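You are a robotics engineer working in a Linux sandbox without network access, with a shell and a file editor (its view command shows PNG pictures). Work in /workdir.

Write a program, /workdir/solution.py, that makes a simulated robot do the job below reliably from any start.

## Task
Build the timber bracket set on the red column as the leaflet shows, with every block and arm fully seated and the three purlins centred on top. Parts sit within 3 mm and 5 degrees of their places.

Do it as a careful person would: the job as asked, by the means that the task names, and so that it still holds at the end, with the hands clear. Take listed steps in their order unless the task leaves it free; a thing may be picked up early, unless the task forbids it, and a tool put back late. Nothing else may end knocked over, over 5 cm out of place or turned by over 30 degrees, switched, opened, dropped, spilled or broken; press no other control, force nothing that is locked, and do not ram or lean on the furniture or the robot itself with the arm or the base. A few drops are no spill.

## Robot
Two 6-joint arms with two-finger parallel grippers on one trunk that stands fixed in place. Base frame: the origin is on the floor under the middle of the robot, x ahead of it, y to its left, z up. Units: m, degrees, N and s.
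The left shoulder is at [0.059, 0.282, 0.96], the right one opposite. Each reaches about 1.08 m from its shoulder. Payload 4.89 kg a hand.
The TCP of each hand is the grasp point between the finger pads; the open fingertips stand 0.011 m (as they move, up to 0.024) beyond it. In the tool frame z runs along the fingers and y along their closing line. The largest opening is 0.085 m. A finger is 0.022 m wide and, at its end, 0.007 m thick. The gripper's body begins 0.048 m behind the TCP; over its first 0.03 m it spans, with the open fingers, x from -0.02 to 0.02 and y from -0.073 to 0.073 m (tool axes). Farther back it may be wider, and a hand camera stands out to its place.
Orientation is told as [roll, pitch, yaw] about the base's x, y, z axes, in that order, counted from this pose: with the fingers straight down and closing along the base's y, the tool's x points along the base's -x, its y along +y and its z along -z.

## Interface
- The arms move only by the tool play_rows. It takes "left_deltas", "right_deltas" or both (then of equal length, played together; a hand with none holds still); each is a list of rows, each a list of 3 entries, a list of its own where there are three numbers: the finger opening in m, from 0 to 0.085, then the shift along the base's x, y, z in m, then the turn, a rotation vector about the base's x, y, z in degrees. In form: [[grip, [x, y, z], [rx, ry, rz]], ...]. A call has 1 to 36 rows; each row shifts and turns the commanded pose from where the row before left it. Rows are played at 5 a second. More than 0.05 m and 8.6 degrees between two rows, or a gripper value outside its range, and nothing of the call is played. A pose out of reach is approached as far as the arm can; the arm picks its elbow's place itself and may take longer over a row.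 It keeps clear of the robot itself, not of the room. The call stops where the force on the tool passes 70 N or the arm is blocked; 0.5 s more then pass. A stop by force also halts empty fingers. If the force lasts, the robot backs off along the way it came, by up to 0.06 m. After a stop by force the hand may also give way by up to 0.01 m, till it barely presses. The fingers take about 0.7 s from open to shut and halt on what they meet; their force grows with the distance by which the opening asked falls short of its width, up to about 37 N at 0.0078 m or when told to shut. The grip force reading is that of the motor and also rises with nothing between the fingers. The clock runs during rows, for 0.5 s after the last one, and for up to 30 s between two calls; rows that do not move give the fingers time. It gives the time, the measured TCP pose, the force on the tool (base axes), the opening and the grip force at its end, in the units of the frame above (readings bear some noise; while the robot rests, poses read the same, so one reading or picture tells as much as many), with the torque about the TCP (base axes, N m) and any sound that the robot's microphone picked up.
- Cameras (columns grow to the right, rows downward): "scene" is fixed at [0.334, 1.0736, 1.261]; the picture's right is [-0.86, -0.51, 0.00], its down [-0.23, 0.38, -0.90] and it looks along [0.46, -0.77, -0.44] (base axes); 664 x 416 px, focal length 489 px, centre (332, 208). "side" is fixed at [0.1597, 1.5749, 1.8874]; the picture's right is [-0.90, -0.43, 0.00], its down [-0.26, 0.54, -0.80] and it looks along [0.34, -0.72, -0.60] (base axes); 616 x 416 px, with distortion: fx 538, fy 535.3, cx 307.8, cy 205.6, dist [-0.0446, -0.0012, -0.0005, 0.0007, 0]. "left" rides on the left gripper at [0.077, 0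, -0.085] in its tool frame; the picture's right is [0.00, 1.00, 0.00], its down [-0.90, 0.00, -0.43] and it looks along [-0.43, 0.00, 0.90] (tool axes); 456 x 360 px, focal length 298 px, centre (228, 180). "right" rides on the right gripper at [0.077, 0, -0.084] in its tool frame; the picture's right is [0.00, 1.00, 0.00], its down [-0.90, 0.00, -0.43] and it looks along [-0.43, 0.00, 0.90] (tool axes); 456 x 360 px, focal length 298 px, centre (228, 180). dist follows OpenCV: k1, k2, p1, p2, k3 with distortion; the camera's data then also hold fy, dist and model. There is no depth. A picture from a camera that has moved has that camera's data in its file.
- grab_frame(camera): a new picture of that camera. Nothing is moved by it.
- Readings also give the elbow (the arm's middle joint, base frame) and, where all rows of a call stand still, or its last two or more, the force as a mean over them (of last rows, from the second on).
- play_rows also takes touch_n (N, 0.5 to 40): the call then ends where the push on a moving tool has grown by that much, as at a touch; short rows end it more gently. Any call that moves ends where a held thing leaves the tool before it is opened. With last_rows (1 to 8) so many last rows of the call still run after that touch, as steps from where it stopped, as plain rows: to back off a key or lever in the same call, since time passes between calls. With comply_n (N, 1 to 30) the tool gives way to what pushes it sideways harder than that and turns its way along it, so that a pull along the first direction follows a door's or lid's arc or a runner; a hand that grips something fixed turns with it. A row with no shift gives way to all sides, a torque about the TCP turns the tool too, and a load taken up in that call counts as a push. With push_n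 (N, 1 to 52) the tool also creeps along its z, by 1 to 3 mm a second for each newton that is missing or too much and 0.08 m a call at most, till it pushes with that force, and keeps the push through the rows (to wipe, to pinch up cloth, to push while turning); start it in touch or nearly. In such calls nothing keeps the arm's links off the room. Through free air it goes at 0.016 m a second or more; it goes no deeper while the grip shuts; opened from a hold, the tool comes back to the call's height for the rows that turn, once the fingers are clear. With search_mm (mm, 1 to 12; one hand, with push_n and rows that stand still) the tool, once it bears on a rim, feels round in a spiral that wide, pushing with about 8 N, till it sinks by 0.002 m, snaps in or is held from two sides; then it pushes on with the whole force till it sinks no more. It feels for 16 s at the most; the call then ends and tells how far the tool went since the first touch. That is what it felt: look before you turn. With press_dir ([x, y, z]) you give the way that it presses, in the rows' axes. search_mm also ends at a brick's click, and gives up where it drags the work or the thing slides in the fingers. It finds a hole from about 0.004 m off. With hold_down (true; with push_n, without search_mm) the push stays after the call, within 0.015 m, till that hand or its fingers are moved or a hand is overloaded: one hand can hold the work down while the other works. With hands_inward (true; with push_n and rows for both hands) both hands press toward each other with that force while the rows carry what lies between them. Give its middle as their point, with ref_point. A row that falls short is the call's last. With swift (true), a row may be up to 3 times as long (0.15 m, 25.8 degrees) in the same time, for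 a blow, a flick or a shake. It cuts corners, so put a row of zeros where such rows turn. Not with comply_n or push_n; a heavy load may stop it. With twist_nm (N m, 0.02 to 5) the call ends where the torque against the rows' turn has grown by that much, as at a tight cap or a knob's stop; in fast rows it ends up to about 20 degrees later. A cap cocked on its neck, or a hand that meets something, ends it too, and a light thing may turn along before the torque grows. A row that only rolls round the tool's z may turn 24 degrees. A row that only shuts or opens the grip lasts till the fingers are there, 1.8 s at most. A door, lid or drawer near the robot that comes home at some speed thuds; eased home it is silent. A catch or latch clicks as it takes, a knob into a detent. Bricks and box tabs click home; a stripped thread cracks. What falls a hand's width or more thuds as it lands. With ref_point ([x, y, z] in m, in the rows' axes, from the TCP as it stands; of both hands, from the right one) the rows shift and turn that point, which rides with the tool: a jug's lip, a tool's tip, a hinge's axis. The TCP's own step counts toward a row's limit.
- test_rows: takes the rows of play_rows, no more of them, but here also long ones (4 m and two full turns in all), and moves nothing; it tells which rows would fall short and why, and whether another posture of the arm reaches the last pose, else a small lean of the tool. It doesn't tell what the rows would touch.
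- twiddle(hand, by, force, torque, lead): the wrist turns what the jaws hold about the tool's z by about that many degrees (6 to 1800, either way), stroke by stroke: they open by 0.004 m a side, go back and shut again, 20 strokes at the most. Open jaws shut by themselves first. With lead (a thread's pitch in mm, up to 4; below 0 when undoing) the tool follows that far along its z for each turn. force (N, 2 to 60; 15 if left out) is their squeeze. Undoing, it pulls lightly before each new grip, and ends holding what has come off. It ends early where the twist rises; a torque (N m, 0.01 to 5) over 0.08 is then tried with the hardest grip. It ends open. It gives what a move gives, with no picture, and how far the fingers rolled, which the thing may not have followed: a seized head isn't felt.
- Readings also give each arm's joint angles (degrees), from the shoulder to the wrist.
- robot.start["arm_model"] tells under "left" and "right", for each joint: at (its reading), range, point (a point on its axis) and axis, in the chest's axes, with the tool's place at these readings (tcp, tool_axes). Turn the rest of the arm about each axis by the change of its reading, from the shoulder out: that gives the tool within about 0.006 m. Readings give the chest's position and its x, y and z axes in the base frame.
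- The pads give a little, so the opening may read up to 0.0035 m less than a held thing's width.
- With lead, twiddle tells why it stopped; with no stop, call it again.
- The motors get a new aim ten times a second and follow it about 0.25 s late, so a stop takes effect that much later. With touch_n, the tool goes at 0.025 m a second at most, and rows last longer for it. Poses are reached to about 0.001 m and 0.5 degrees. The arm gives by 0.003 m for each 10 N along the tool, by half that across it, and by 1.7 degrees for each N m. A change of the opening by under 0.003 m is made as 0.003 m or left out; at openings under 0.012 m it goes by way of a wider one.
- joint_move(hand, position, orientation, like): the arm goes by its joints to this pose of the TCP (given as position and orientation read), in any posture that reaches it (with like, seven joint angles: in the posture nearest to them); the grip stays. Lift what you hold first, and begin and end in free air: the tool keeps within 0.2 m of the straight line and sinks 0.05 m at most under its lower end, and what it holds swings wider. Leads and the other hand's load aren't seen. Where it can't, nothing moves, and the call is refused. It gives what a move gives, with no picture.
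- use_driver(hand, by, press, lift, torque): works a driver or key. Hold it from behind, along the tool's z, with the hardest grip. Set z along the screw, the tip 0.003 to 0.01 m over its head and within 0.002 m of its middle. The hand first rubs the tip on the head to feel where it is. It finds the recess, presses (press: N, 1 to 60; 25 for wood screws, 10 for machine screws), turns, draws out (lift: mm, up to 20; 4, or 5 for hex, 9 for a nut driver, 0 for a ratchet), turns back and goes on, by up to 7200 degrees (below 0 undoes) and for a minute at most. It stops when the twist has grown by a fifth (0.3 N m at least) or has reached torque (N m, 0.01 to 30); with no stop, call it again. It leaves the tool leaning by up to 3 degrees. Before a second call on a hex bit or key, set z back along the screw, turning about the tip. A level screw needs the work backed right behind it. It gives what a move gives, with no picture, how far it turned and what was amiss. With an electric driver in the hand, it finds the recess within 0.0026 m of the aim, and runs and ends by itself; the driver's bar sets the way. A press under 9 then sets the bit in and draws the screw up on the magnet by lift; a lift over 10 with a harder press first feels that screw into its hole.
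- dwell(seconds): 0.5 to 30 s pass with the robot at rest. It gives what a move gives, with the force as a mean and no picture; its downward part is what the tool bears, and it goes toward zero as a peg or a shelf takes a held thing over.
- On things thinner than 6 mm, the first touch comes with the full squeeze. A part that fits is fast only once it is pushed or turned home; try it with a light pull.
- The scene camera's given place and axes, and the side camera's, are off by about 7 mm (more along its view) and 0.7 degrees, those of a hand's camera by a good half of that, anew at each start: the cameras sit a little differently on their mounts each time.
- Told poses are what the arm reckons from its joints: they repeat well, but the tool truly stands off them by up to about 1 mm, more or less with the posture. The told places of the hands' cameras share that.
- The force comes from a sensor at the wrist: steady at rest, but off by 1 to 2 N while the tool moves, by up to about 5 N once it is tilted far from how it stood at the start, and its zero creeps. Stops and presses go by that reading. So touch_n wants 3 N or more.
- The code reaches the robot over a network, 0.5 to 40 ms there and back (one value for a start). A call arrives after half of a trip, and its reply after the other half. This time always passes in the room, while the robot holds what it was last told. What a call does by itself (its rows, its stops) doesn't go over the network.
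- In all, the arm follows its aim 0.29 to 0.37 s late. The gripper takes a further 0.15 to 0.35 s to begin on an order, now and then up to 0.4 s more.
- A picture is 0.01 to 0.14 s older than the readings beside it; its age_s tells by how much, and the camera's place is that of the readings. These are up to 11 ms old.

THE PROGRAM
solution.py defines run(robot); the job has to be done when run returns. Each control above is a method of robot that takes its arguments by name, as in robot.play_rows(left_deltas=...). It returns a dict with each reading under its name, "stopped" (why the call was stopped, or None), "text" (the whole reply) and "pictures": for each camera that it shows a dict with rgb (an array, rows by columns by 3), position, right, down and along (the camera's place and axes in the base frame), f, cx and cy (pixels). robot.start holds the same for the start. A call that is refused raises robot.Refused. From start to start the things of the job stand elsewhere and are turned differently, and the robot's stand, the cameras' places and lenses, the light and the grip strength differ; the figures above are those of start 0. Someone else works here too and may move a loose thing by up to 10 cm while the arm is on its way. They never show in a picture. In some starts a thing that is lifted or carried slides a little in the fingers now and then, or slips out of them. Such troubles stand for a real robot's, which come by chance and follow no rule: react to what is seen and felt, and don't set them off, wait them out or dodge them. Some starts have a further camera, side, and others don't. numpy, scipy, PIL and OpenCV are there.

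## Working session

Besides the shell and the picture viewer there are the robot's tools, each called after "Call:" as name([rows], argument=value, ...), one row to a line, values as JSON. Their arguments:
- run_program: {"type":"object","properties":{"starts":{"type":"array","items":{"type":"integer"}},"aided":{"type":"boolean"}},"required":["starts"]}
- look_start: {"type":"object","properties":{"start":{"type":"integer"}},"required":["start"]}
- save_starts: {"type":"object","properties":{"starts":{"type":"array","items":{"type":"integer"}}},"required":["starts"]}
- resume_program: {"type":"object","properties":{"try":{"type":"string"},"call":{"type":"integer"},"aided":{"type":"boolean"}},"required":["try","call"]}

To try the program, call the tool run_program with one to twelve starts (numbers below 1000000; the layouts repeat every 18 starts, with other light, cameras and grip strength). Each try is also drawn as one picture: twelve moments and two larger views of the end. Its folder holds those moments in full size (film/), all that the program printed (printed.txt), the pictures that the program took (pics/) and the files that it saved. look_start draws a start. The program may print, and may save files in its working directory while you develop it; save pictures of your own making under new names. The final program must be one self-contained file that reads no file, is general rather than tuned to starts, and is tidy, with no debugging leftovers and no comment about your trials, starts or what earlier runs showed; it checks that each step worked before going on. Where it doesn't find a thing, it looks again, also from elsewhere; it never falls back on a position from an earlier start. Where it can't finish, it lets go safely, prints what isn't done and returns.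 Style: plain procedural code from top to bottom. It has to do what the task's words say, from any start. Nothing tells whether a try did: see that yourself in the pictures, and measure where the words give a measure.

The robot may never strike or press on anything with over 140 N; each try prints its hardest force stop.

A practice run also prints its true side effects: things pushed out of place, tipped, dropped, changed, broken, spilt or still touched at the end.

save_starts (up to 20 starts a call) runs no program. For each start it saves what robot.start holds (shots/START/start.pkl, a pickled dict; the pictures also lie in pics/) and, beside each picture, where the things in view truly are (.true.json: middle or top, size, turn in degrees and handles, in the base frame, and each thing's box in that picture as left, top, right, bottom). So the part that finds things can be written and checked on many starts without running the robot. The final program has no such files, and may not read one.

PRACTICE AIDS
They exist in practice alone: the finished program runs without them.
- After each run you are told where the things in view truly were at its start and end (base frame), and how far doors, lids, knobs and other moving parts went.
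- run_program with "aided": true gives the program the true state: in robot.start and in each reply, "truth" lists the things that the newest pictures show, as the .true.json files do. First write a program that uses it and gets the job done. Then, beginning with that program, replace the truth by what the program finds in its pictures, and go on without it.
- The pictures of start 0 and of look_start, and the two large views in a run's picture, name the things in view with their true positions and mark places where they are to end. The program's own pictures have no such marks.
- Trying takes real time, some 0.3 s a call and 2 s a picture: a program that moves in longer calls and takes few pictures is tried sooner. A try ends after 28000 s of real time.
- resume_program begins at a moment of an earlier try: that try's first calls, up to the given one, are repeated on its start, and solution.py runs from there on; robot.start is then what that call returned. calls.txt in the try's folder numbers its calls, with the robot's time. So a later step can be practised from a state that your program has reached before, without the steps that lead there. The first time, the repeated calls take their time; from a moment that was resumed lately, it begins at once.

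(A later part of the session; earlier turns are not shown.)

Call:
run_program(starts=[0,1,2,3,4,5,6,7,8,9,10,11])

```text
start 0: the program ran to its end; ended at 1560 s after 1092 calls; force stops 0; side effects: none; picture: runs/015_start0/film.png
truly, at the start (base frame, m): large cap block middle [0.966, 0.535, 0.759], turned 172.0 degrees; short bracket arm middle [0.927, 0.287, 0.758], turned 158.0 degrees; crossing bracket arm middle [0.687, 0.088, 0.758], turned 131.0 degrees; cross slotted block middle [0.75, -0.254, 0.751], turned 112.0 degrees; cross slotted block middle [0.718, -0.053, 0.751], turned -73.0 degrees; bearing block middle [0.674, -0.119, 0.751], turned -169.0 degrees; bearing block middle [0.996, -0.245, 0.751], turned 137.0 degrees; long bracket arm middle [0.796, 0.419, 0.759], turned 5.0 degrees; short bracket arm middle [0.981, 0.015, 0.758], turned -16.0 degrees; short bracket arm middle [0.841, -0.195, 0.758], turned 115.0 degrees; beaked cross beam middle [0.801, 0.485, 0.755], turned 1.0 degrees; bearing block middle [0.678, -0.198, 0.751], turned 111.0 degrees; bearing block middle [0.803, -0.059, 0.751], turned 31.0 degrees; bearing block middle [0.817, 0.007, 0.751], turned -120.0 degrees; bearing block middle [0.933, 0.106, 0.751], turned 163.0 degrees; bearing block middle [0.888, -0.32, 0.751], turned -128.0 degrees
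truly, at the end (base frame, m): large cap block middle [0.82, 0.16, 0.819], turned 90.0 degrees; short bracket arm middle [0.82, 0.159, 0.842], turned -90.0 degrees; crossing bracket arm middle [0.82, 0.159, 0.842], turned -180.0 degrees; cross slotted block middle [0.758, 0.159, 0.865], turned -90.0 degrees; cross slotted block middle [0.881, 0.159, 0.865], turned -180.0 degrees; bearing block middle [0.758, 0.097, 0.909], turned 90.0 degrees; bearing block middle [0.757, 0.221, 0.909], turned -89.0 degrees; long bracket arm middle [0.82, 0.159, 0.886], turned 90.0 degrees; short bracket arm middle [0.881, 0.159, 0.886], turned 90.0 degrees; short bracket arm middle [0.758, 0.159, 0.886], turned -90.0 degrees; beaked cross beam middle [0.819, 0.159, 0.883], turned 0.0 degrees; bearing block middle [0.881, 0.097, 0.909], turned 90.0 degrees; bearing block middle [0.82, 0.098, 0.865], turned -90.0 degrees; bearing block middle [0.82, 0.221, 0.865], turned 90.0 degrees; bearing block middle [0.882, 0.221, 0.909], turned -90.0 degrees; bearing block middle [0.819, 0.279, 0.909], turned -90.0 degrees
the cross slotted block does not go in
the cross slotted block does not go in
built 20 pictures 450 {'line': 222, 'fail': 14, 'reloc': 3}

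start 1: the program ran to its end; ended at 1247 s after 829 calls; force stops 0; side effects: none; picture: runs/015_start1/film.png
truly, at the start (base frame, m): large cap block middle [0.814, 0.563, 0.759], turned 39.0 degrees; short bracket arm middle [0.869, 0.113, 0.758], turned -177.0 degrees; crossing bracket arm middle [0.709, -0.065, 0.758], turned 89.0 degrees; cross slotted block middle [1.026, -0.198, 0.751], turned -120.0 degrees; cross slotted block middle [0.943, -0.005, 0.751], turned 169.0 degrees; bearing block middle [0.923, -0.299, 0.751], turned 16.0 degrees; bearing block middle [0.705, -0.217, 0.751], turned -110.0 degrees; long bracket arm middle [0.82, 0.237, 0.759], turned 0.0 degrees; short bracket arm middle [0.658, 0.004, 0.758], turned -84.0 degrees; short bracket arm middle [0.858, -0.216, 0.759], turned 12.0 degrees; beaked cross beam middle [0.762, 0.34, 0.755], turned -4.0 degrees; bearing block middle [0.671, -0.279, 0.751], turned 89.0 degrees; bearing block middle [0.929, -0.371, 0.751], turned -80.0 degrees; bearing block middle [0.805, -0.299, 0.751], turned 36.0 degrees; bearing block middle [0.863, -0.145, 0.751], turned 48.0 degrees; bearing block middle [1.006, -0.087, 0.751], turned 20.0 degrees
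truly, at the end (base frame, m): large cap block middle [0.82, 0.01, 0.819], turned -1.0 degrees; short bracket arm middle [0.82, 0.01, 0.842], turned -90.0 degrees; crossing bracket arm middle [0.819, 0.01, 0.842], turned 179.0 degrees; cross slotted block middle [0.758, 0.011, 0.865], turned -90.0 degrees; cross slotted block middle [0.882, 0.01, 0.865], turned 0.0 degrees; bearing block middle [0.882, -0.052, 0.909], turned 90.0 degrees; bearing block middle [0.882, 0.072, 0.909], turned -91.0 degrees; long bracket arm middle [0.82, 0.01, 0.886], turned 90.0 degrees; short bracket arm middle [0.882, 0.01, 0.886], turned -90.0 degrees; short bracket arm middle [0.758, 0.011, 0.886], turned 90.0 degrees; beaked cross beam middle [0.82, 0.01, 0.883], turned 180.0 degrees; bearing block middle [0.758, -0.051, 0.909], turned 90.0 degrees; bearing block middle [0.82, 0.13, 0.909], turned 90.0 degrees; bearing block middle [0.758, 0.073, 0.909], turned 90.0 degrees; bearing block middle [0.82, 0.072, 0.865], turned 90.0 degrees; bearing block middle [0.819, -0.052, 0.865], turned 90.0 degrees
a bearing block slipped out of the fingers
a short purlin slipped out of the fingers
built 20 pictures 332 {'line': 169, 'fail': 0, 'reloc': 4}

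start 2: the program ran to its end; ended at 1091 s after 696 calls; force stops 0; side effects: none; picture: runs/015_start2/film.png
truly, at the start (base frame, m): large cap block middle [0.969, 0.477, 0.759], turned -37.0 degrees; short bracket arm middle [0.832, 0.199, 0.758], turned -7.0 degrees; crossing bracket arm middle [0.661, -0.046, 0.758], turned -72.0 degrees; cross slotted block middle [0.99, -0.196, 0.751], turned -96.0 degrees; cross slotted block middle [0.776, -0.241, 0.751], turned 54.0 degrees; bearing block middle [0.796, -0.101, 0.751], turned 16.0 degrees; bearing block middle [0.962, -0.375, 0.751], turned -25.0 degrees; long bracket arm middle [0.776, 0.329, 0.759], turned 7.0 degrees; short bracket arm middle [0.878, -0.247, 0.758], turned 100.0 degrees; short bracket arm middle [0.936, -0.068, 0.758], turned -179.0 degrees; beaked cross beam middle [0.807, 0.386, 0.755], turned -2.0 degrees; bearing block middle [0.732, -0.15, 0.751], turned 92.0 degrees; bearing block middle [0.818, -0.178, 0.751], turned 16.0 degrees; bearing block middle [0.628, -0.342, 0.751], turned 85.0 degrees; bearing block middle [0.906, 0.09, 0.751], turned -167.0 degrees; bearing block middle [0.936, -0.14, 0.751], turned -9.0 degrees
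truly, at the end (base frame, m): large cap block middle [0.77, 0.06, 0.819], turned -89.0 degrees; short bracket arm middle [0.77, 0.06, 0.842], turned 91.0 degrees; crossing bracket arm middle [0.769, 0.06, 0.842], turned 1.0 degrees; cross slotted block middle [0.831, 0.061, 0.865], turned -89.0 degrees; cross slotted block middle [0.707, 0.059, 0.865], turned -179.0 degrees; bearing block middle [0.77, -0.002, 0.865], turned -90.0 degrees; bearing block middle [0.77, -0.06, 0.909], turned -90.0 degrees; long bracket arm middle [0.769, 0.06, 0.886], turned 90.0 degrees; short bracket arm middle [0.707, 0.059, 0.886], turned -90.0 degrees; short bracket arm middle [0.831, 0.061, 0.886], turned 91.0 degrees; beaked cross beam middle [0.769, 0.06, 0.883], turned -179.0 degrees; bearing block middle [0.708, -0.003, 0.909], turned -90.0 degrees; bearing block middle [0.832, -0.001, 0.909], turned -89.0 degrees; bearing block middle [0.769, 0.18, 0.909], turned 90.0 degrees; bearing block middle [0.769, 0.122, 0.865], turned 90.0 degrees; bearing block middle [0.83, 0.123, 0.909], turned 91.0 degrees
the fingers missed a bearing block
built 20 pictures 275 {'line': 130, 'fail': 0, 'reloc': 5}

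start 3: the program ran to its end; ended at 1361 s after 939 calls; force stops 0; side effects: none; picture: runs/015_start3/film.png
truly, at the start (base frame, m): large cap block middle [0.888, 0.532, 0.759], turned 37.0 degrees; short bracket arm middle [0.703, 0.295, 0.758], turned -147.0 degrees; crossing bracket arm middle [0.657, 0.103, 0.759], turned -80.0 degrees; cross slotted block middle [0.648, -0.179, 0.751], turned -139.0 degrees; cross slotted block middle [0.749, 0.039, 0.751], turned -152.0 degrees; bearing block middle [0.633, -0.056, 0.751], turned 60.0 degrees; bearing block middle [0.67, -0.279, 0.751], turned -31.0 degrees; long bracket arm middle [0.749, 0.415, 0.759], turned 0.0 degrees; short bracket arm middle [0.883, 0.261, 0.758], turned 122.0 degrees; short bracket arm middle [0.913, 0.072, 0.758], turned -170.0 degrees; beaked cross beam middle [0.773, 0.719, 0.755], turned 9.0 degrees; bearing block middle [0.772, -0.157, 0.751], turned -154.0 degrees; bearing block middle [0.976, -0.161, 0.751], turned -30.0 degrees; bearing block middle [0.801, -0.254, 0.751], turned 107.0 degrees; bearing block middle [0.934, -0.306, 0.751], turned 85.0 degrees; bearing block middle [0.749, -0.068, 0.751], turned 38.0 degrees
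truly, at the end (base frame, m): large cap block middle [0.77, 0.16, 0.819], turned -90.0 degrees; short bracket arm middle [0.77, 0.16, 0.842], turned 90.0 degrees; crossing bracket arm middle [0.77, 0.16, 0.842], turned 0.0 degrees; cross slotted block middle [0.708, 0.16, 0.865], turned 0.0 degrees; cross slotted block middle [0.832, 0.161, 0.865], turned 90.0 degrees; bearing block middle [0.77, 0.099, 0.865], turned -90.0 degrees; bearing block middle [0.771, 0.28, 0.909], turned -90.0 degrees; long bracket arm middle [0.77, 0.16, 0.886], turned 90.0 degrees; short bracket arm middle [0.831, 0.161, 0.886], turned 90.0 degrees; short bracket arm middle [0.708, 0.16, 0.886], turned 90.0 degrees; beaked cross beam middle [0.77, 0.16, 0.883], turned 0.0 degrees; bearing block middle [0.708, 0.098, 0.909], turned 89.0 degrees; bearing block middle [0.832, 0.099, 0.909], turned 90.0 degrees; bearing block middle [0.709, 0.222, 0.909], turned -90.0 degrees; bearing block middle [0.769, 0.04, 0.909], turned 90.0 degrees; bearing block middle [0.77, 0.222, 0.865], turned 90.0 degrees
a crossing arm slipped out of the fingers
the cross slotted block does not go in
a bearing block is not where it was
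built 20 pictures 392 {'line': 203, 'fail': 10, 'reloc': 8}

start 4: the program ran to its end; ended at 1247 s after 807 calls; force stops 0; side effects: none; picture: runs/015_start4/film.png
truly, at the start (base frame, m): large cap block middle [0.976, 0.6, 0.759], turned -57.0 degrees; short bracket arm middle [0.657, 0.154, 0.759], turned -83.0 degrees; crossing bracket arm middle [0.73, 0.099, 0.758], turned -94.0 degrees; cross slotted block middle [0.94, -0.297, 0.751], turned 160.0 degrees; cross slotted block middle [0.683, -0.183, 0.751], turned 47.0 degrees; bearing block middle [0.719, -0.102, 0.751], turned 119.0 degrees; bearing block middle [0.731, -0.261, 0.751], turned -140.0 degrees; long bracket arm middle [0.807, 0.367, 0.759], turned -2.0 degrees; short bracket arm middle [1.005, 0.076, 0.758], turned -155.0 degrees; short bracket arm middle [0.817, -0.04, 0.758], turned 64.0 degrees; beaked cross beam middle [0.811, 0.431, 0.755], turned 4.0 degrees; bearing block middle [0.849, -0.188, 0.751], turned -80.0 degrees; bearing block middle [0.776, -0.169, 0.751], turned -41.0 degrees; bearing block middle [0.934, -0.112, 0.751], turned -89.0 degrees; bearing block middle [0.738, -0.041, 0.751], turned 70.0 degrees; bearing block middle [0.858, -0.301, 0.751], turned 161.0 degrees
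truly, at the end (base frame, m): large cap block middle [0.82, 0.11, 0.819], turned -180.0 degrees; short bracket arm middle [0.882, 0.11, 0.886], turned -90.0 degrees; crossing bracket arm middle [0.82, 0.11, 0.842], turned -180.0 degrees; cross slotted block middle [0.758, 0.11, 0.865], turned 90.0 degrees; cross slotted block middle [0.882, 0.11, 0.865], turned -90.0 degrees; bearing block middle [0.82, 0.048, 0.865], turned 90.0 degrees; bearing block middle [0.82, 0.23, 0.909], turned 90.0 degrees; long bracket arm middle [0.82, 0.11, 0.886], turned 90.0 degrees; short bracket arm middle [0.758, 0.11, 0.886], turned -90.0 degrees; short bracket arm middle [0.82, 0.11, 0.842], turned 90.0 degrees; beaked cross beam middle [0.82, 0.11, 0.883], turned 0.0 degrees; bearing block middle [0.882, 0.048, 0.909], turned 90.0 degrees; bearing block middle [0.758, 0.048, 0.909], turned 90.0 degrees; bearing block middle [0.882, 0.172, 0.909], turned 90.0 degrees; bearing block middle [0.82, 0.172, 0.865], turned 90.0 degrees; bearing block middle [0.819, -0.01, 0.909], turned -90.0 degrees
built 20 pictures 316 {'line': 151, 'fail': 2, 'reloc': 2}

start 5: the program ran to its end; ended at 1241 s after 778 calls; force stops 0; side effects: none; picture: runs/015_start5/film.png
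truly, at the start (base frame, m): large cap block middle [0.827, 0.607, 0.759], turned 12.0 degrees; short bracket arm middle [0.683, 0.191, 0.759], turned -90.0 degrees; crossing bracket arm middle [0.805, -0.009, 0.758], turned -164.0 degrees; cross slotted block middle [0.756, -0.203, 0.751], turned 141.0 degrees; cross slotted block middle [0.995, -0.114, 0.751], turned 175.0 degrees; bearing block middle [0.875, -0.32, 0.751], turned -91.0 degrees; bearing block middle [0.838, -0.235, 0.751], turned -149.0 degrees; long bracket arm middle [0.877, 0.193, 0.758], turned 144.0 degrees; short bracket arm middle [1.011, -0.309, 0.758], turned 127.0 degrees; short bracket arm middle [0.985, 0.015, 0.758], turned -161.0 degrees; beaked cross beam middle [0.826, 0.422, 0.755], turned -1.0 degrees; bearing block middle [0.927, -0.115, 0.751], turned 61.0 degrees; bearing block middle [0.813, -0.118, 0.751], turned 55.0 degrees; bearing block middle [0.744, -0.266, 0.751], turned -171.0 degrees; bearing block middle [0.914, -0.216, 0.751], turned 8.0 degrees; bearing block middle [0.704, 0.078, 0.751], turned -78.0 degrees
truly, at the end (base frame, m): large cap block middle [0.82, 0.11, 0.819], turned -179.0 degrees; short bracket arm middle [0.82, 0.11, 0.842], turned -89.0 degrees; crossing bracket arm middle [0.82, 0.11, 0.842], turned -179.0 degrees; cross slotted block middle [0.758, 0.109, 0.865], turned -179.0 degrees; cross slotted block middle [0.882, 0.111, 0.865], turned -179.0 degrees; bearing block middle [0.82, -0.009, 0.909], turned 90.0 degrees; bearing block middle [0.758, 0.172, 0.909], turned -90.0 degrees; long bracket arm middle [0.82, 0.11, 0.886], turned 90.0 degrees; short bracket arm middle [0.758, 0.109, 0.886], turned -90.0 degrees; short bracket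 arm middle [0.882, 0.111, 0.886], turned 91.0 degrees; beaked cross beam middle [0.82, 0.11, 0.883], turned 1.0 degrees; bearing block middle [0.88, 0.173, 0.909], turned -89.0 degrees; bearing block middle [0.821, 0.048, 0.865], turned 91.0 degrees; bearing block middle [0.819, 0.23, 0.909], turned 90.0 degrees; bearing block middle [0.883, 0.049, 0.909], turned -89.0 degrees; bearing block middle [0.819, 0.172, 0.865], turned 90.0 degrees
a cap block is not where it was
a bearing block slipped out of the fingers
a long purlin slipped out of the fingers
built 20 pictures 306 {'line': 142, 'fail': 2, 'reloc': 4}

start 6: the program ran to its end; ended at 1143 s after 758 calls; force stops 0; side effects: none; picture: runs/015_start6/film.png
truly, at the start (base frame, m): large cap block middle [0.89, 0.455, 0.759], turned -68.0 degrees; short bracket arm middle [0.684, 0.162, 0.758], turned 31.0 degrees; crossing bracket arm middle [0.824, -0.1, 0.758], turned 96.0 degrees; cross slotted block middle [0.648, -0.254, 0.751], turned 61.0 degrees; cross slotted block middle [0.632, -0.156, 0.751], turned 132.0 degrees; bearing block middle [0.908, -0.354, 0.751], turned -47.0 degrees; bearing block middle [0.63, -0.333, 0.751], turned -44.0 degrees; long bracket arm middle [0.743, 0.328, 0.759], turned 4.0 degrees; short bracket arm middle [0.961, -0.21, 0.758], turned -81.0 degrees; short bracket arm middle [0.742, -0.151, 0.758], turned -99.0 degrees; beaked cross beam middle [0.72, 0.391, 0.755], turned 1.0 degrees; bearing block middle [0.725, -0.299, 0.751], turned -118.0 degrees; bearing block middle [0.798, -0.413, 0.751], turned -160.0 degrees; bearing block middle [0.736, -0.03, 0.751], turned 107.0 degrees; bearing block middle [0.954, -0.091, 0.751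], turned 157.0 degrees; bearing block middle [0.652, -0.078, 0.751], turned -16.0 degrees
truly, at the end (base frame, m): large cap block middle [0.77, 0.059, 0.819], turned -90.0 degrees; short bracket arm middle [0.769, 0.059, 0.842], turned 90.0 degrees; crossing bracket arm middle [0.77, 0.059, 0.842], turned 0.0 degrees; cross slotted block middle [0.708, 0.059, 0.865], turned 0.0 degrees; cross slotted block middle [0.832, 0.059, 0.865], turned 180.0 degrees; bearing block middle [0.77, 0.18, 0.909], turned 90.0 degrees; bearing block middle [0.708, 0.121, 0.909], turned 90.0 degrees; long bracket arm middle [0.769, 0.06, 0.886], turned 90.0 degrees; short bracket arm middle [0.708, 0.059, 0.886], turned 90.0 degrees; short bracket arm middle [0.831, 0.059, 0.886], turned -90.0 degrees; beaked cross beam middle [0.769, 0.059, 0.883], turned 0.0 degrees; bearing block middle [0.708, -0.002, 0.909], turned 90.0 degrees; bearing block middle [0.769, -0.06, 0.909], turned -90.0 degrees; bearing block middle [0.769, 0.121, 0.865], turned 90.0 degrees; bearing block middle [0.831, 0.121, 0.909], turned 91.0 degrees; bearing block middle [0.769, -0.003, 0.865], turned 90.0 degrees
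built 20 pictures 300 {'line': 140, 'fail': 4, 'reloc': 2}

start 7: the program ran to its end; ended at 1126 s after 717 calls; force stops 0; side effects: none; picture: runs/015_start7/film.png
truly, at the start (base frame, m): large cap block middle [0.916, 0.581, 0.759], turned -56.0 degrees; short bracket arm middle [0.822, 0.242, 0.758], turned 172.0 degrees; crossing bracket arm middle [0.659, 0.191, 0.758], turned -131.0 degrees; cross slotted block middle [0.596, -0.127, 0.751], turned 7.0 degrees; cross slotted block middle [0.69, -0.382, 0.751], turned 14.0 degrees; bearing block middle [0.711, -0.17, 0.751], turned -98.0 degrees; bearing block middle [0.82, -0.177, 0.751], turned -155.0 degrees; long bracket arm middle [0.771, 0.379, 0.758], turned 174.0 degrees; short bracket arm middle [0.876, -0.085, 0.759], turned 4.0 degrees; short bracket arm middle [0.826, -0.011, 0.758], turned -10.0 degrees; beaked cross beam middle [0.74, 0.43, 0.755], turned 0.0 degrees; bearing block middle [0.702, -0.052, 0.751], turned 99.0 degrees; bearing block middle [0.617, -0.322, 0.751], turned -63.0 degrees; bearing block middle [0.968, -0.219, 0.751], turned -75.0 degrees; bearing block middle [0.617, -0.013, 0.751], turned 74.0 degrees; bearing block middle [0.672, -0.247, 0.751], turned 31.0 degrees
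truly, at the end (base frame, m): large cap block middle [0.77, 0.11, 0.819], turned 180.0 degrees; short bracket arm middle [0.831, 0.111, 0.886], turned -90.0 degrees; crossing bracket arm middle [0.769, 0.11, 0.842], turned -180.0 degrees; cross slotted block middle [0.832, 0.111, 0.865], turned -90.0 degrees; cross slotted block middle [0.708, 0.11, 0.865], turned 0.0 degrees; bearing block middle [0.708, 0.048, 0.909], turned -90.0 degrees; bearing block middle [0.831, 0.172, 0.909], turned -90.0 degrees; long bracket arm middle [0.769, 0.11, 0.886], turned -90.0 degrees; short bracket arm middle [0.708, 0.11, 0.886], turned -90.0 degrees; short bracket arm middle [0.77, 0.11, 0.842], turned 90.0 degrees; beaked cross beam middle [0.769, 0.11, 0.883], turned 0.0 degrees; bearing block middle [0.769, 0.172, 0.865], turned -90.0 degrees; bearing block middle [0.77, -0.009, 0.909], turned 90.0 degrees; bearing block middle [0.831, 0.049, 0.909], turned -90.0 degrees; bearing block middle [0.77, 0.049, 0.865], turned -90.0 degrees; bearing block middle [0.708, 0.172, 0.909], turned -90.0 degrees
built 20 pictures 277 {'line': 128, 'fail': 0, 'reloc': 0}

start 8: the program ran to its end; ended at 1188 s after 754 calls; force stops 0; side effects: none; picture: runs/015_start8/film.png
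truly, at the start (base frame, m): large cap block middle [0.696, 0.486, 0.759], turned 135.0 degrees; short bracket arm middle [0.713, 0.131, 0.758], turned -4.0 degrees; crossing bracket arm middle [0.679, 0.012, 0.758], turned 95.0 degrees; cross slotted block middle [0.898, -0.121, 0.751], turned 145.0 degrees; cross slotted block middle [0.735, -0.349, 0.751], turned 2.0 degrees; bearing block middle [0.925, -0.255, 0.751], turned 73.0 degrees; bearing block middle [0.613, -0.274, 0.751], turned -98.0 degrees; long bracket arm middle [0.758, 0.283, 0.759], turned 3.0 degrees; short bracket arm middle [0.767, -0.23, 0.759], turned 0.0 degrees; short bracket arm middle [0.714, -0.154, 0.759], turned 8.0 degrees; beaked cross beam middle [0.781, 0.338, 0.755], turned 1.0 degrees; bearing block middle [0.67, -0.327, 0.751], turned 75.0 degrees; bearing block middle [0.79, -0.473, 0.751], turned 84.0 degrees; bearing block middle [0.706, -0.426, 0.751], turned -175.0 degrees; bearing block middle [0.947, 0.04, 0.751], turned -52.0 degrees; bearing block middle [0.623, -0.4, 0.751], turned -90.0 degrees
truly, at the end (base frame, m): large cap block middle [0.836, 0.028, 0.777], turned 5.0 degrees; short bracket arm middle [0.87, 0.036, 0.75], turned 98.0 degrees; crossing bracket arm middle [0.989, 0.108, 0.75], turned 148.0 degrees; cross slotted block middle [0.601, -0.1, 0.759], turned 0.0 degrees; cross slotted block middle [0.914, -0.014, 0.751], turned 103.0 degrees; bearing block middle [0.982, -0.121, 0.757], turned -171.0 degrees; bearing block middle [0.613, -0.274, 0.751], turned -98.0 degrees; long bracket arm middle [0.758, 0.283, 0.759], turned 3.0 degrees; short bracket arm middle [0.767, -0.23, 0.759], turned 0.0 degrees; short bracket arm middle [0.714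, -0.154, 0.759], turned 8.0 degrees; beaked cross beam middle [0.781, 0.338, 0.755], turned 1.0 degrees; bearing block middle [0.67, -0.327, 0.751], turned 75.0 degrees; bearing block middle [0.79, -0.473, 0.751], turned 84.0 degrees; bearing block middle [0.706, -0.426, 0.751], turned -175.0 degrees; bearing block middle [1.006, 0.151, 0.751], turned -32.0 degrees; bearing block middle [0.623, -0.4, 0.751], turned -90.0 degrees
the cross slotted block did not stay in its seat
the cross slotted block has slid too far in the fingers
the cross slotted block did not stay in its seat
the cross slotted block did not stay in its seat
the cross slotted block has slid too far in the fingers
no cross slotted block was found
no cross slotted block was found
no cross slotted block was found
no cross slotted block was found
not done: ('cross slotted block', 62, 0, 114, 0, 7)
not done: ('cross slotted block', -62, 0, 114, 0, 7)
not done: ('short arm', 62, 0, 128, 90, 9)
not done: ('short arm', -62, 0, 128, 90, 9)
not done: ('long arm', 0, 0, 128, 90, 9)
not done: ('beam', 0, 0, 128, 0, 30)
not done: ('bearing block', 62, 62, 158, 90, 7)
not done: ('bearing block', -62, -62, 158, 90, 7)
not done: ('bearing block', 62, -62, 158, 90, 7)
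not done: ('bearing block', -62, 62, 158, 90, 7)
not done: ('bearing block', 0, 120, 158, 90, 7)
not done: ('bearing block', 0, -120, 158, 90, 7)
not done: ('short purlin', 62, 0, 172, 90, 9)
not done: ('short purlin', -62, 0, 172, 90, 9)
not done: ('long purlin', 0, 0, 172, 90, 9)
built 5 pictures 331 {'line': 112, 'fail': 7, 'reloc': 13}

start 9: the program ran to its end; ended at 1579 s after 1110 calls; force stops 0; side effects: none; picture: runs/015_start9/film.png
truly, at the start (base frame, m): large cap block middle [0.903, 0.416, 0.759], turned 85.0 degrees; short bracket arm middle [0.719, 0.183, 0.758], turned -179.0 degrees; crossing bracket arm middle [0.664, -0.007, 0.758], turned -74.0 degrees; cross slotted block middle [0.672, -0.351, 0.751], turned 157.0 degrees; cross slotted block middle [0.801, -0.187, 0.751], turned -31.0 degrees; bearing block middle [1.004, -0.158, 0.751], turned 21.0 degrees; bearing block middle [0.874, -0.344, 0.751], turned 135.0 degrees; long bracket arm middle [0.82, 0.329, 0.759], turned 5.0 degrees; short bracket arm middle [0.67, -0.228, 0.758], turned -95.0 degrees; short bracket arm middle [0.898, 0.127, 0.758], turned -52.0 degrees; beaked cross beam middle [0.74, 0.41, 0.755], turned -12.0 degrees; bearing block middle [0.781, -0.306, 0.751], turned 152.0 degrees; bearing block middle [0.608, -0.146, 0.751], turned 104.0 degrees; bearing block middle [0.859, -0.064, 0.751], turned -82.0 degrees; bearing block middle [0.595, -0.083, 0.751], turned -18.0 degrees; bearing block middle [0.756, -0.059, 0.751], turned 155.0 degrees
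truly, at the end (base frame, m): large cap block middle [0.77, 0.06, 0.819], turned -1.0 degrees; short bracket arm middle [0.77, 0.06, 0.842], turned -91.0 degrees; crossing bracket arm middle [0.77, 0.06, 0.842], turned -1.0 degrees; cross slotted block middle [0.708, 0.061, 0.865], turned 89.0 degrees; cross slotted block middle [0.832, 0.058, 0.865], turned -1.0 degrees; bearing block middle [0.832, -0.003, 0.909], turned 90.0 degrees; bearing block middle [0.771, 0.18, 0.909], turned -90.0 degrees; long bracket arm middle [0.77, 0.06, 0.886], turned 90.0 degrees; short bracket arm middle [0.708, 0.06, 0.886], turned 90.0 degrees; short bracket arm middle [0.832, 0.058, 0.886], turned -90.0 degrees; beaked cross beam middle [0.77, 0.059, 0.883], turned -1.0 degrees; bearing block middle [0.708, 0.122, 0.909], turned -90.0 degrees; bearing block middle [0.708, -0.002, 0.909], turned 90.0 degrees; bearing block middle [0.769, -0.002, 0.865], turned -91.0 degrees; bearing block middle [0.832, 0.12, 0.909], turned 90.0 degrees; bearing block middle [0.771, 0.121, 0.865], turned 89.0 degrees
a cap block slipped out of the fingers
the crossing arm does not go in
a bearing block slipped out of the fingers
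the beam does not go in
built 20 pictures 467 {'line': 248, 'fail': 12, 'reloc': 3}

start 10: the program ran to its end; ended at 1252 s after 813 calls; force stops 0; side effects: none; picture: runs/015_start10/film.png
truly, at the start (base frame, m): large cap block middle [0.776, 0.199, 0.759], turned 14.0 degrees; short bracket arm middle [0.654, 0.179, 0.758], turned 122.0 degrees; crossing bracket arm middle [0.955, -0.094, 0.758], turned 85.0 degrees; cross slotted block middle [0.659, -0.424, 0.751], turned 178.0 degrees; cross slotted block middle [0.634, -0.322, 0.751], turned 64.0 degrees; bearing block middle [0.629, 0.022, 0.751], turned -169.0 degrees; bearing block middle [0.623, -0.132, 0.751], turned 14.0 degrees; long bracket arm middle [0.726, 0.425, 0.758], turned 175.0 degrees; short bracket arm middle [0.836, -0.163, 0.758], turned 17.0 degrees; short bracket arm middle [0.698, -0.167, 0.758], turned 105.0 degrees; beaked cross beam middle [0.746, 0.297, 0.755], turned -176.0 degrees; bearing block middle [0.717, -0.34, 0.751], turned -4.0 degrees; bearing block middle [1.003, -0.272, 0.751], turned 66.0 degrees; bearing block middle [0.736, -0.049, 0.751], turned -68.0 degrees; bearing block middle [1.023, -0.135, 0.751], turned -12.0 degrees; bearing block middle [0.85, -0.084, 0.751], turned -7.0 degrees
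truly, at the end (base frame, m): large cap block middle [0.77, 0.06, 0.819], turned -90.0 degrees; short bracket arm middle [0.77, 0.06, 0.842], turned 90.0 degrees; crossing bracket arm middle [0.769, 0.06, 0.842], turned 0.0 degrees; cross slotted block middle [0.707, 0.06, 0.865], turned 0.0 degrees; cross slotted block middle [0.831, 0.06, 0.865], turned 90.0 degrees; bearing block middle [0.769, 0.122, 0.865], turned 90.0 degrees; bearing block middle [0.708, -0.002, 0.909], turned -90.0 degrees; long bracket arm middle [0.769, 0.06, 0.886], turned -90.0 degrees; short bracket arm middle [0.831, 0.06, 0.886], turned -90.0 degrees; short bracket arm middle [0.707, 0.06, 0.886], turned -90.0 degrees; beaked cross beam middle [0.769, 0.06, 0.883], turned 0.0 degrees; bearing block middle [0.769, -0.06, 0.909], turned 90.0 degrees; bearing block middle [0.77, 0.179, 0.909], turned 90.0 degrees; bearing block middle [0.769, -0.002, 0.865], turned -90.0 degrees; bearing block middle [0.831, -0.002, 0.909], turned 90.0 degrees; bearing block middle [0.831, 0.121, 0.909], turned -90.0 degrees
a bearing block slipped out of the fingers
the bearing block did not stay in its seat
built 20 pictures 325 {'line': 165, 'fail': 1, 'reloc': 2}

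start 11: the program ran to its end; ended at 1017 s after 660 calls; force stops 0; side effects: none; picture: runs/015_start11/film.png
truly, at the start (base frame, m): large cap block middle [0.936, 0.481, 0.759], turned -118.0 degrees; short bracket arm middle [0.709, 0.139, 0.758], turned -180.0 degrees; crossing bracket arm middle [0.652, -0.013, 0.758], turned -106.0 degrees; cross slotted block middle [0.702, -0.295, 0.751], turned 94.0 degrees; cross slotted block middle [0.92, -0.038, 0.751], turned 152.0 degrees; bearing block middle [0.648, -0.159, 0.751], turned 75.0 degrees; bearing block middle [0.742, -0.478, 0.751], turned -94.0 degrees; long bracket arm middle [0.77, 0.275, 0.759], turned 3.0 degrees; short bracket arm middle [1.041, -0.276, 0.758], turned -27.0 degrees; short bracket arm middle [0.857, -0.261, 0.758], turned -81.0 degrees; beaked cross beam middle [0.751, 0.344, 0.755], turned -1.0 degrees; bearing block middle [0.619, -0.282, 0.751], turned -140.0 degrees; bearing block middle [0.795, -0.191, 0.751], turned 6.0 degrees; bearing block middle [0.712, -0.408, 0.751], turned -108.0 degrees; bearing block middle [0.824, -0.127, 0.751], turned -150.0 degrees; bearing block middle [0.761, -0.099, 0.751], turned 64.0 degrees
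truly, at the end (base frame, m): large cap block middle [0.77, 0.009, 0.819], turned -180.0 degrees; short bracket arm middle [0.77, 0.01, 0.842], turned -90.0 degrees; crossing bracket arm middle [0.77, 0.009, 0.842], turned 0.0 degrees; cross slotted block middle [0.708, 0.01, 0.865], turned 90.0 degrees; cross slotted block middle [0.832, 0.009, 0.865], turned 90.0 degrees; bearing block middle [0.708, -0.052, 0.909], turned -90.0 degrees; bearing block middle [0.77, -0.11, 0.909], turned -90.0 degrees; long bracket arm middle [0.77, 0.009, 0.886], turned 90.0 degrees; short bracket arm middle [0.708, 0.01, 0.886], turned 90.0 degrees; short bracket arm middle [0.832, 0.01, 0.886], turned 90.0 degrees; beaked cross beam middle [0.77, 0.01, 0.883], turned 180.0 degrees; bearing block middle [0.708, 0.072, 0.909], turned 90.0 degrees; bearing block middle [0.831, 0.072, 0.909], turned -90.0 degrees; bearing block middle [0.77, 0.129, 0.909], turned -90.0 degrees; bearing block middle [0.77, -0.052, 0.865], turned 90.0 degrees; bearing block middle [0.77, 0.071, 0.865], turned 90.0 degrees
built 20 pictures 262 {'line': 125, 'fail': 0, 'reloc': 0}
```

View /workdir/runs/015_start5/film.png

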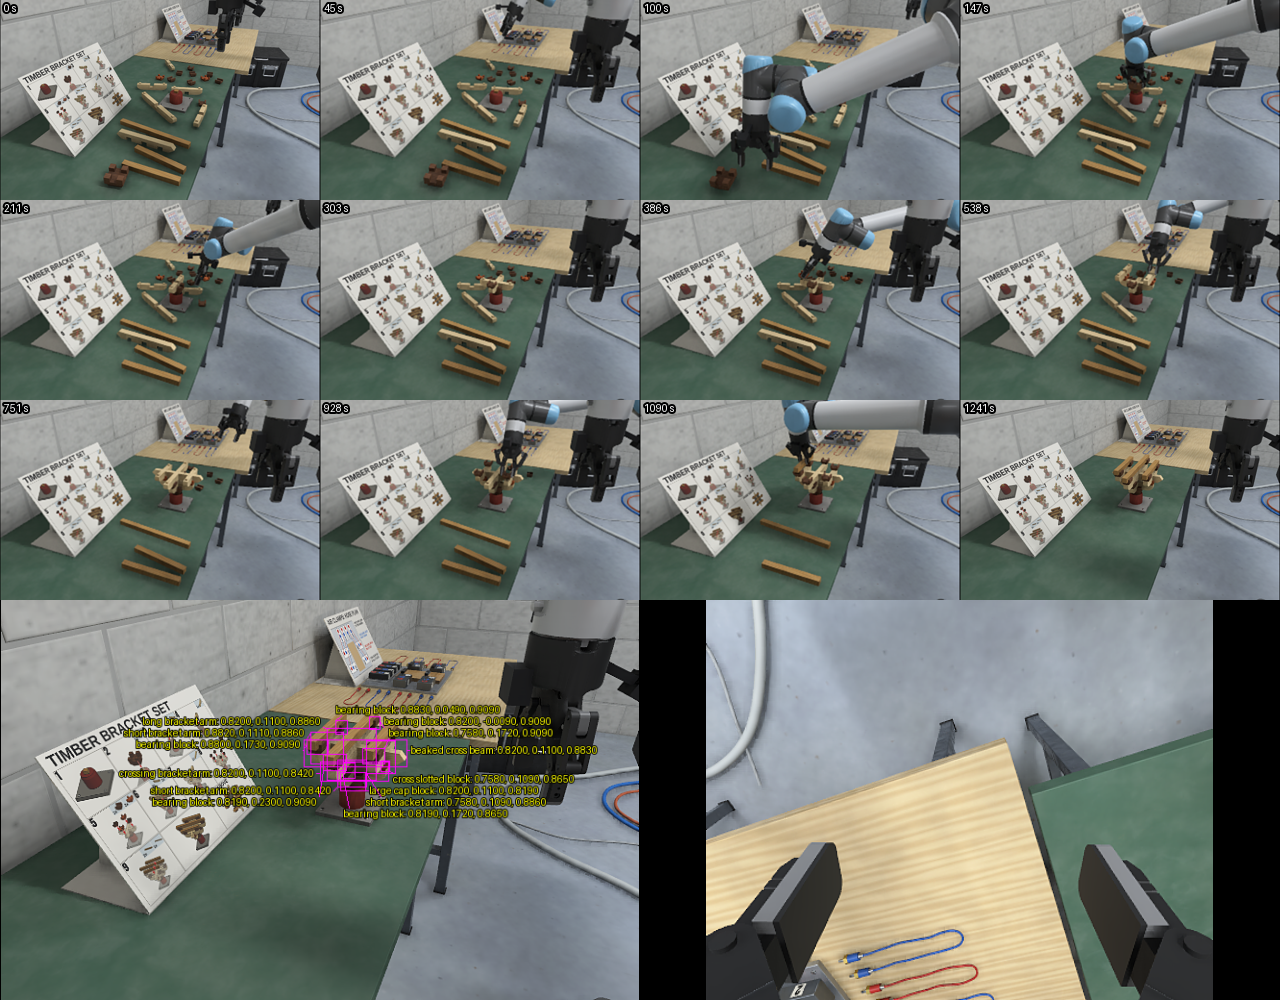

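```bash
cd /workdir; grep -n "STEP\|PICK\|TROUBLE\|RELOC\|FAILED\|SEARCH" runs/015_start8/dev.txt | cut -c1-150 | sed -n 11,45p
```

```text
270:[186 312] STEP 5 ('cross slotted block', 62, 0, 114, 0, 7)
271:[186 312] PICK advance cross slotted block [ 898.51 -120.62  739.55] right t18 o4 h7 c1.7 open 54
312:[206 340] LOWER FAILED
373:[232 369] LOWER FAILED
410:[248 387] LOWER FAILED
465:[270 412] LOWER FAILED
514:[292 438] TROUBLE the cross slotted block did not stay in its seat
519:[301 456] SEARCH cross slotted block lost [830.33   9.84 853.7 ] [ 0. -0.  1.] was [830.47   9.81 853.6 ]
536:[331 508] SEARCH cross slotted block lost [830.38   9.79 853.71] [ 0. -0.  1.] was [830.33   9.84 853.7 ]
537:[331 508] STEP 5 ('cross slotted block', 62, 0, 114, 0, 7)
538:[331 508] PICK advance cross slotted block [ 734.67 -349.58  739.65] right t18 o4 h7 c1.7 open 54
562:[346 537] RELOCATE cross slotted block held sup 0.36 [  1.1   -0.06  -5.58   0.04 -15.99  -0.02]
589:[354 546] RELOCATE short arm built sup 0.54 [ 3.37  0.55  0.68  1.98  8.74 -0.13]
596:[356 549] RELOCATE short arm built sup 0.31 [ -2.2   -1.33   6.74  -2.75 -12.37  -3.51]
648:[368 561] LOWER FAILED
702:[380 576] LOWER FAILED
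712:[384 582] RELOCATE short arm built sup 0.43 [ 3.54  1.95 -3.34  2.52 -3.58 -1.77]
840:[414 616] LOWER FAILED
901:[430 635] TROUBLE the cross slotted block has slid too far in the fingers
917:[446 670] SEARCH cross slotted block loose [631.04 154.65 740.01] [0. 0. 1.] was [630.   150.15 752.25]
918:[446 670] SEARCH cross slotted block loose [630.91 198.71 740.01] [0. 0. 1.] was [830.12   9.87 854.11]
919:[446 670] STEP 5 ('cross slotted block', 62, 0, 114, 0, 7)
920:[446 670] PICK advance cross slotted block [631.04 154.65 740.01] left t18 o4 h7 c1.7 open 54
929:[454 687] RELOCATE cap block built sup 0.49 [ 5.99  0.88  5.19  1.38  9.71 -0.95]
937:[456 690] RELOCATE crossing arm built sup 0.54 [ 0.39  1.16  3.08 -1.41  0.24 -2.65]
951:[460 694] RELOCATE short arm built sup 0.35 [ 1.64 -0.7   2.52 -0.49 11.37  1.06]
975:[468 704] RELOCATE cross slotted block built sup 0.57 [ 0.37  1.08 -8.84 -0.49  3.88  1.62]
980:[468 704] TROUBLE the cross slotted block did not stay in its seat
981:[468 704] STEP 5 ('cross slotted block', 62, 0, 114, 0, 7)
982:[468 704] PICK advance cross slotted block [832.13   9.95 845.4 ] left t18 o4 h7 c1.7 open 54
984:[471 714] RELOCATE cap block built sup 0.70 [-5.56 -1.57  0.41 -3.11  8.6   1.16]
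994:[477 724] RELOCATE crossing arm built sup 0.62 [-3.83  1.21  2.2   3.62 -2.82  2.96]
1001:[479 726] RELOCATE cap block built sup 0.52 [ 2.63  1.21  7.02  2.28  1.27 -1.43]
1065:[505 754] TROUBLE the cross slotted block did not stay in its seat
1071:[514 773] SEARCH cross slotted block lost [828.72   9.26 853.9 ] [-0.  0.  1.] was [828.72   9.26 853.89]
```

```bash
cd /workdir; sed -n '296,314p;492,514p' runs/015_start8/dev.txt | cut -c1-150
```

```text
[200 334]    held [-0.06  0.11  0.78] 0.8 off seat [ 0.31 -0.19 10.14  0.35 -0.06  0.21] sag 0.07
[201 336] play right line_up 3 [820.7  10.5 892. ] err 0.4 F [-0.4 -0.5  0.8] w 38.1 
[202 336] look 81 line_up sway [-0.09 -0.6  -0.19  0.01  0.02 -0.02]
[202 336]      column    fixed sup 0.68 size  95 surp   0.0 [ 0.01 -0.03 -0.02 -0.   -0.   -0.  ]
[202 336]      cross slo held  sup 0.79 size 156 surp   1.6 [ 0.04 -0.02 -0.07 -0.01 -0.37  0.07]
[202 336]    held [-0.06  0.13  0.83] 0.8 off seat [ 0.05  0.07 10.19 -0.23  0.09  0.15] sag 0.08
[203 338] play right lower 1 [821.   10.6 886.5] err 0.3 F [ 1.9 -1.   2.5] w 38.1 
[204 338] look 82 lower sway [-0.02 -0.72 -0.1  -0.02  0.03  0.03]
[204 338]      column    fixed sup 0.67 size  95 surp   0.2 [-0.01  0.2  -0.01  0.01  0.    0.  ]
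[204 338]      cross slo held  sup 0.77 size 151 surp   2.3 [-0.03 -0.02 -0.29  0.01 -0.29  0.1 ]
[204 338]    held [-0.08  0.17  0.87] 0.9 off seat [ 0.74 -0.12  4.78 -0.16 -0.14 -0.2 ] sag 0.11
[205 340] play right lower 1 [821.5  10.4 885.7] err 3.4 F [ 1.1 -0.7  1.9] w 38.1 stopped in row 5 (right hand): the force on the tool changed by as 
[206 340] look 83 lower sway [-0.07 -0.65 -0.13 -0.01  0.01  0.03]
[206 340]      column    fixed sup 0.74 size  90 surp   0.0 [-0.03 -0.04 -0.01 -0.    0.   -0.  ]
[206 340]      cross slo held  sup 0.68 size 149 surp   3.0 [ 0.34  0.01  0.37  0.   -0.66 -0.04]
[206 340]    held [-0.04  0.15  0.94] 0.9 off seat [ 1.48 -0.33  4.05 -0.14 -0.63 -0.36] sag 0.12
[206 340] LOWER FAILED
[207 343] play right insert 1 [821.1  10.2 922. ] err 0.4 F [-0.1 -0.9  0. ] w 38.1 
[208 343] look 84 insert sway [ 0.02 -0.43 -0.17 -0.01  0.03 -0.01]
[282 426]    held [0.05 0.02 1.  ] 1.0 off seat [-0.06  0.05 10.31 -0.14 -0.03  0.14] sag 0.23
[283 428] play right lower 1 [819.   10.4 886.5] err 0.4 F [ 0.6 -0.9  2.5] w 38.1 
[284 428] look 122 lower sway [ 0.06 -0.53  0.03  0.03  0.06 -0.  ]
[284 428]      cross slo held  sup 0.82 size 157 surp   1.7 [-0.03  0.03  0.07 -0.    0.3   0.03]
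[284 428]    held [0.05 0.01 1.  ] 1.0 off seat [-0.   -0.16  5.   -0.13 -0.14 -0.04] sag 0.24
[285 430] play right lower 1 [819.9  10.5 883.8] err 1.7 F [ 2.2 -0.5  3.7] w 38.1 
[286 430] look 123 lower sway [-0.09 -0.73 -0.07  0.01  0.04 -0.02]
[286 430]      column    fixed sup 0.64 size  95 surp   0.3 [-0.02  0.23 -0.    0.01  0.    0.  ]
[286 430]      short arm built sup 0.95 size  77 surp  73.5 [ 0.42  0.26  0.61  0.07  2.92 -0.05]
[286 430]      cross slo held  sup 0.81 size 152 surp   0.9 [ 0.02  0.03  0.01  0.   -0.06  0.1 ]
[286 430]    held [0.05 0.   1.  ] 1.0 off seat [ 0.6  -0.12  2.24 -0.06 -0.36  0.02] sag 0.22
[287 432] play right square_up 1 [820.6  10.2 882.6] err 0.6 F [ 2.2 -1.2  4.6] w 38.1 
[288 432] look 124 square_up sway [-0.14 -0.59 -0.09  0.05  0.    0.  ]
[288 432]      column    fixed sup 0.64 size  96 surp   0.2 [-0.02 -0.16 -0.01 -0.   -0.   -0.  ]
[288 432]      short arm built sup 0.92 size  76 surp  23.1 [ 0.2   0.18  0.5   0.33  1.99 -0.23]
[288 432]      cross slo held  sup 0.78 size 152 surp   2.0 [ 0.03  0.02 -0.05 -0.   -0.31  0.09]
[288 432]    held [0.04 0.02 1.01] 1.0 off seat [ 0.39 -0.04  0.94  0.17 -0.    0.16] sag 0.16
[289 435] play right let_go 1 [820.5  10.2 882.7] err 0.1 F [-0.6 -0.8  1. ] w 45.1 
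[290 437] play right let_go 1 [820.1  10.7 901.4] err 2.3 F [-0.5 -0.5 -0.1] w 45.1 
[291 438] play right let_go 1 [820.3  10.9 922.8] err 0.4 F [-0.5 -0.5  0.8] w 45.1 
[292 438] look 125 insert sway [-0.07 -0.48 -0.16  0.03  0.01 -0.05]
[292 438]      cross slo built sup 0.36 size 173 surp   3.3 [-0.11 -0.21  0.07 -0.23  0.77  1.15]
[292 438] TROUBLE the cross slotted block did not stay in its seat
```

```bash
cd /workdir; for s in 0 3 4 5 6 9 10; do awk -v s=$s '/ STEP /{st=$4} /look .* (lower|line_up)/{p=c; c=""} /held \[/{h0=h1; h1=$0; sub(/.*off seat/,"",h1)} /stopped in/{x="TOUCH"} /LOWER FAILED/{print s, "step", st, "|", h0, "->", h1, x; x=""}' runs/015_start$s/dev.txt; done | tr -s ' ' | cut -c1-150
```

```text
0 step 2 | [ 0.01 0.11 28.07 -0.08 -0.12 0.12] sag 0.49 -> [-0.16 -0.03 13.87 0.31 0.2 0.07] sag 0.50 TOUCH
0 step 5 | [ 0.21 0.14 4.88 0.14 -0.01 0.22] sag 0.31 -> [ 1.47 0.59 2.48 0.06 -0.25 0.81] sag 0.29 TOUCH
0 step 5 | [ 0.65 0.49 4.58 -0.1 -0.04 0.33] sag 0.21 -> [ 1.08 0.53 3.02 -0.09 -0.35 0.58] sag 0.38 TOUCH
0 step 5 | [ 0.06 0.28 5.18 -0.07 0.03 0.4 ] sag 0.18 -> [ 0.82 0.46 3.25 -0.17 -0.29 0.36] sag 0.42 TOUCH
0 step 5 | [ 0.51 0.26 4.46 -0.09 -0.18 0.17] sag 0.64 -> [ 0.95 0.24 3.4 -0.07 -0.51 0.37] sag 0.83 TOUCH
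0 step 5 | [0.14 0.48 5.05 0.02 0.14 0.48] sag 0.18 -> [ 0.81 0.5 3.46 -0.09 -0.28 0.39] sag 0.41 TOUCH
0 step 5 | [ 0.33 0.08 4.95 0.15 -0.13 -0.05] sag 0.18 -> [ 1.26 0.48 2.67 0.05 -0.56 0.48] sag 0.27 TOUCH
0 step 5 | [ 0.11 0.2 4.73 0.39 -0.09 0.08] sag 0.29 -> [ 1.03 0.51 2.64 0.01 -0.03 0.6 ] sag 0.67 TOUCH
0 step 5 | [ 0.22 0.31 4.86 0.06 -0.08 0.27] sag 1.14 -> [ 1.23 0.56 2.69 0.05 -0.38 0.78] sag 1.26 TOUCH
0 step 5 | [-0.05 0.2 5.01 -0.01 -0.03 0.04] sag 0.23 -> [ 0.64 0.4 3.09 -0.02 -0.35 0.43] sag 0.43 TOUCH
0 step 5 | [ 0.11 0.03 5. -0.38 -0.32 0.13] sag 0.11 -> [ 0.89 0.38 3.2 0.01 -0.47 0.53] sag 0.11 TOUCH
0 step 5 | [ 0.29 0.05 4.96 -0.07 0.01 0.3 ] sag 0.24 -> [ 1.37 0.15 3.07 -0.18 -0.49 0.27] sag 0.32 TOUCH
0 step 5 | [ 0.33 0.17 5.08 -0.15 -0.19 0.19] sag 0.24 -> [ 1.28 0.33 3.07 -0.14 -0.61 0.45] sag 0.45 TOUCH
0 step 15 | [ 0.03 -0.06 5.3 -0.05 0.26 -0.17] sag 0.15 -> [ 0.27 1.43 1.65 0.07 -0.03 -0.15] sag 0.10 TOUCH
3 step 5 | [ 0.48 0.23 4.95 -0.03 -0.41 0.11] sag 0.20 -> [ 1.45 0.39 3.37 -0.16 -0.14 0.5 ] sag 0.18 TOUCH
3 step 5 | [ 0.24 0.18 5.02 -0.36 0.16 0.16] sag 0.20 -> [ 0.81 0.35 3.6 -0.16 -0.6 0.5 ] sag 0.10 TOUCH
3 step 5 | [ 0.24 0.37 4.66 -0.09 -0.2 0.48] sag 0.39 -> [ 0.9 0.51 3.2 0.22 -0.36 0.32] sag 0.20 TOUCH
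3 step 5 | [ 0.1 -0.01 5.07 0.03 -0.24 0.32] sag 0.26 -> [ 1.09 0.27 3.17 -0.07 -0.07 0.24] sag 0.17 TOUCH
3 step 5 | [ 0.23 0.04 4.64 -0.33 0. 0.1 ] sag 0.50 -> [ 0.95 -0.25 2.8 0.15 -0.19 -0.08] sag 0.54 TOUCH
3 step 5 | [ 0.28 -0.12 4.94 0.27 -0.09 -0.4 ] sag 0.03 -> [ 1.16 -0.43 3.08 0.3 -0.53 -0.57] sag 0.06 TOUCH
3 step 5 | [ 0.33 -0.18 4.86 -0.07 -0.22 -0.16] sag 0.95 -> [ 0.8 -0.39 3.1 0.33 -0.39 -0.43] sag 1.21 TOUCH
3 step 5 | [-0.02 -0.07 4.95 0.26 0.19 -0.07] sag 0.99 -> [ 0.82 -0.26 3.07 -0.05 -0.61 -0.55] sag 1.11 TOUCH
3 step 5 | [ 0.09 -0.03 5.08 0.06 -0.14 -0.12] sag 1.39 -> [ 1.38 -0.34 2.24 0.15 -0.46 -0.62] sag 1.37 TOUCH
3 step 16 | [ 0.01 -0.27 4.37 -0.11 -0.07 0.09] sag 0.17 -> [ 0.22 -0.74 1.53 -0.09 -0. 0.1 ] sag 0.20 TOUCH
4 step 5 | [ 0.27 -0.01 4.67 -0.02 0.08 -0.03] sag 0.24 -> [ 1.2 -0.15 2.39 -0.11 -0.2 -0.02] sag 0.29 TOUCH
4 step 5 | [ 0.38 0.54 4.63 0.02 -0.04 0.23] sag 0.25 -> [ 1.38 0.61 2.4 0.03 -0.35 0.76] sag 0.23 TOUCH
5 step 5 | [ 0.36 0.16 4.69 -0.09 -0.22 -0.21] sag 0.64 -> [ 1.24 -0.02 3. -0.27 -0.24 0.26] sag 0.73 TOUCH
5 step 5 | [ 0.27 -0.05 4.72 0.03 -0.16 -0.03] sag 0.57 -> [ 0.99 -0.14 3.49 0.19 -0.67 0.03] sag 0.58 TOUCH
6 step 5 | [ 0.05 -0.06 4.85 -0.04 -0.18 0.02] sag 0.22 -> [ 1.59 0.52 2.22 -0.04 -0.2 0.59] sag 0.23 TOUCH
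6 step 5 | [-0.07 0.36 4.56 -0.04 -0.16 0.17] sag 0.08 -> [ 0.9 0.54 2.32 -0.13 -0.56 0.67] sag 0.07 TOUCH
6 step 15 | [ 0.21 -0.04 4.77 0.22 -0.1 -0.05] sag 0.05 -> [-0.29 0.63 1.61 -0.23 0.07 0.21] sag 0.08 TOUCH
6 step 15 | [-0.11 0.15 4.93 0.01 -0.35 0.1 ] sag 0.14 -> [-0.09 0.91 2.13 0.2 -0.01 0.25] sag 0.11 TOUCH
9 step 2 | [ 0.03 0.13 13.43 -0.03 -0.13 0.15] sag 0.17 -> [-0.16 -0.06 12.47 -0.16 -0.22 0.17] sag 0.17 TOUCH
9 step 2 | [-0.12 -0.08 12.93 -0.1 0.07 -0.08] sag 0.19 -> [-0.26 -0.19 12.61 -0.09 -0.21 0.19] sag 0.20 TOUCH
9 step 2 | [-0.17 0.04 12.98 0.09 0.08 0.01] sag 0.22 -> [-0.31 -0.07 12.39 0. -0.02 0.13] sag 0.23 TOUCH
9 step 2 | [ 0.04 0.06 13.26 0.1 -0.09 -0.06] sag 0.24 -> [-0.32 -0.06 12.22 0.1 0.1 0.05] sag 0.26 TOUCH
9 step 2 | [-0.09 -0.12 13.12 0.1 0.12 -0. ] sag 0.27 -> [-0.35 -0.11 12.63 0.02 0.02 0.04] sag 0.28 TOUCH
9 step 10 | [ 0.31 0.09 14.83 0.11 -0.39 0.07] sag 0.49 -> [ 0.15 0.05 14.89 0.1 -0.32 0.05] sag 0.56 TOUCH
9 step 10 | [-0.01 -0.06 27.61 -0.22 -0.1 -0.03] sag 0.50 -> [ 0.32 0.26 14.9 0.23 -0.45 -0.06] sag 0.55 TOUCH
9 step 10 | [-0.12 0.18 14.92 0.15 -0.47 0.05] sag 0.65 -> [ 0. 0.1 14.93 0.03 -0.47 0.08] sag 0.68 TOUCH
9 step 10 | [ 0.35 0.04 15.08 0.03 -0.69 0.03] sag 0.61 -> [ 0.39 -0.03 15.14 -0.27 -0.48 0.04] sag 0.72 TOUCH
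9 step 10 | [-0.07 0.12 27.52 0. -0.06 0.03] sag 0.63 -> [ 0.45 0.12 15.05 0.06 -0.74 0.05] sag 0.76 TOUCH
9 step 10 | [-0.18 -0.08 26.8 0.02 -0.11 0.05] sag 0.39 -> [ 0.29 0.03 14.8 0.01 -0.12 0.04] sag 0.35 TOUCH
9 step 10 | [ 0.11 0.14 27.45 0.12 -0.09 -0.06] sag 0.31 -> [-0.29 0.13 14. 0.04 -0.07 -0.1 ] sag 0.26 TOUCH
10 step 3 | [-0. 0.28 4.75 0.06 0.2 -0.14] sag 0.47 -> [ 0.02 0.69 2.25 -0.23 -0.18 -0.06] sag 0.44 TOUCH
```

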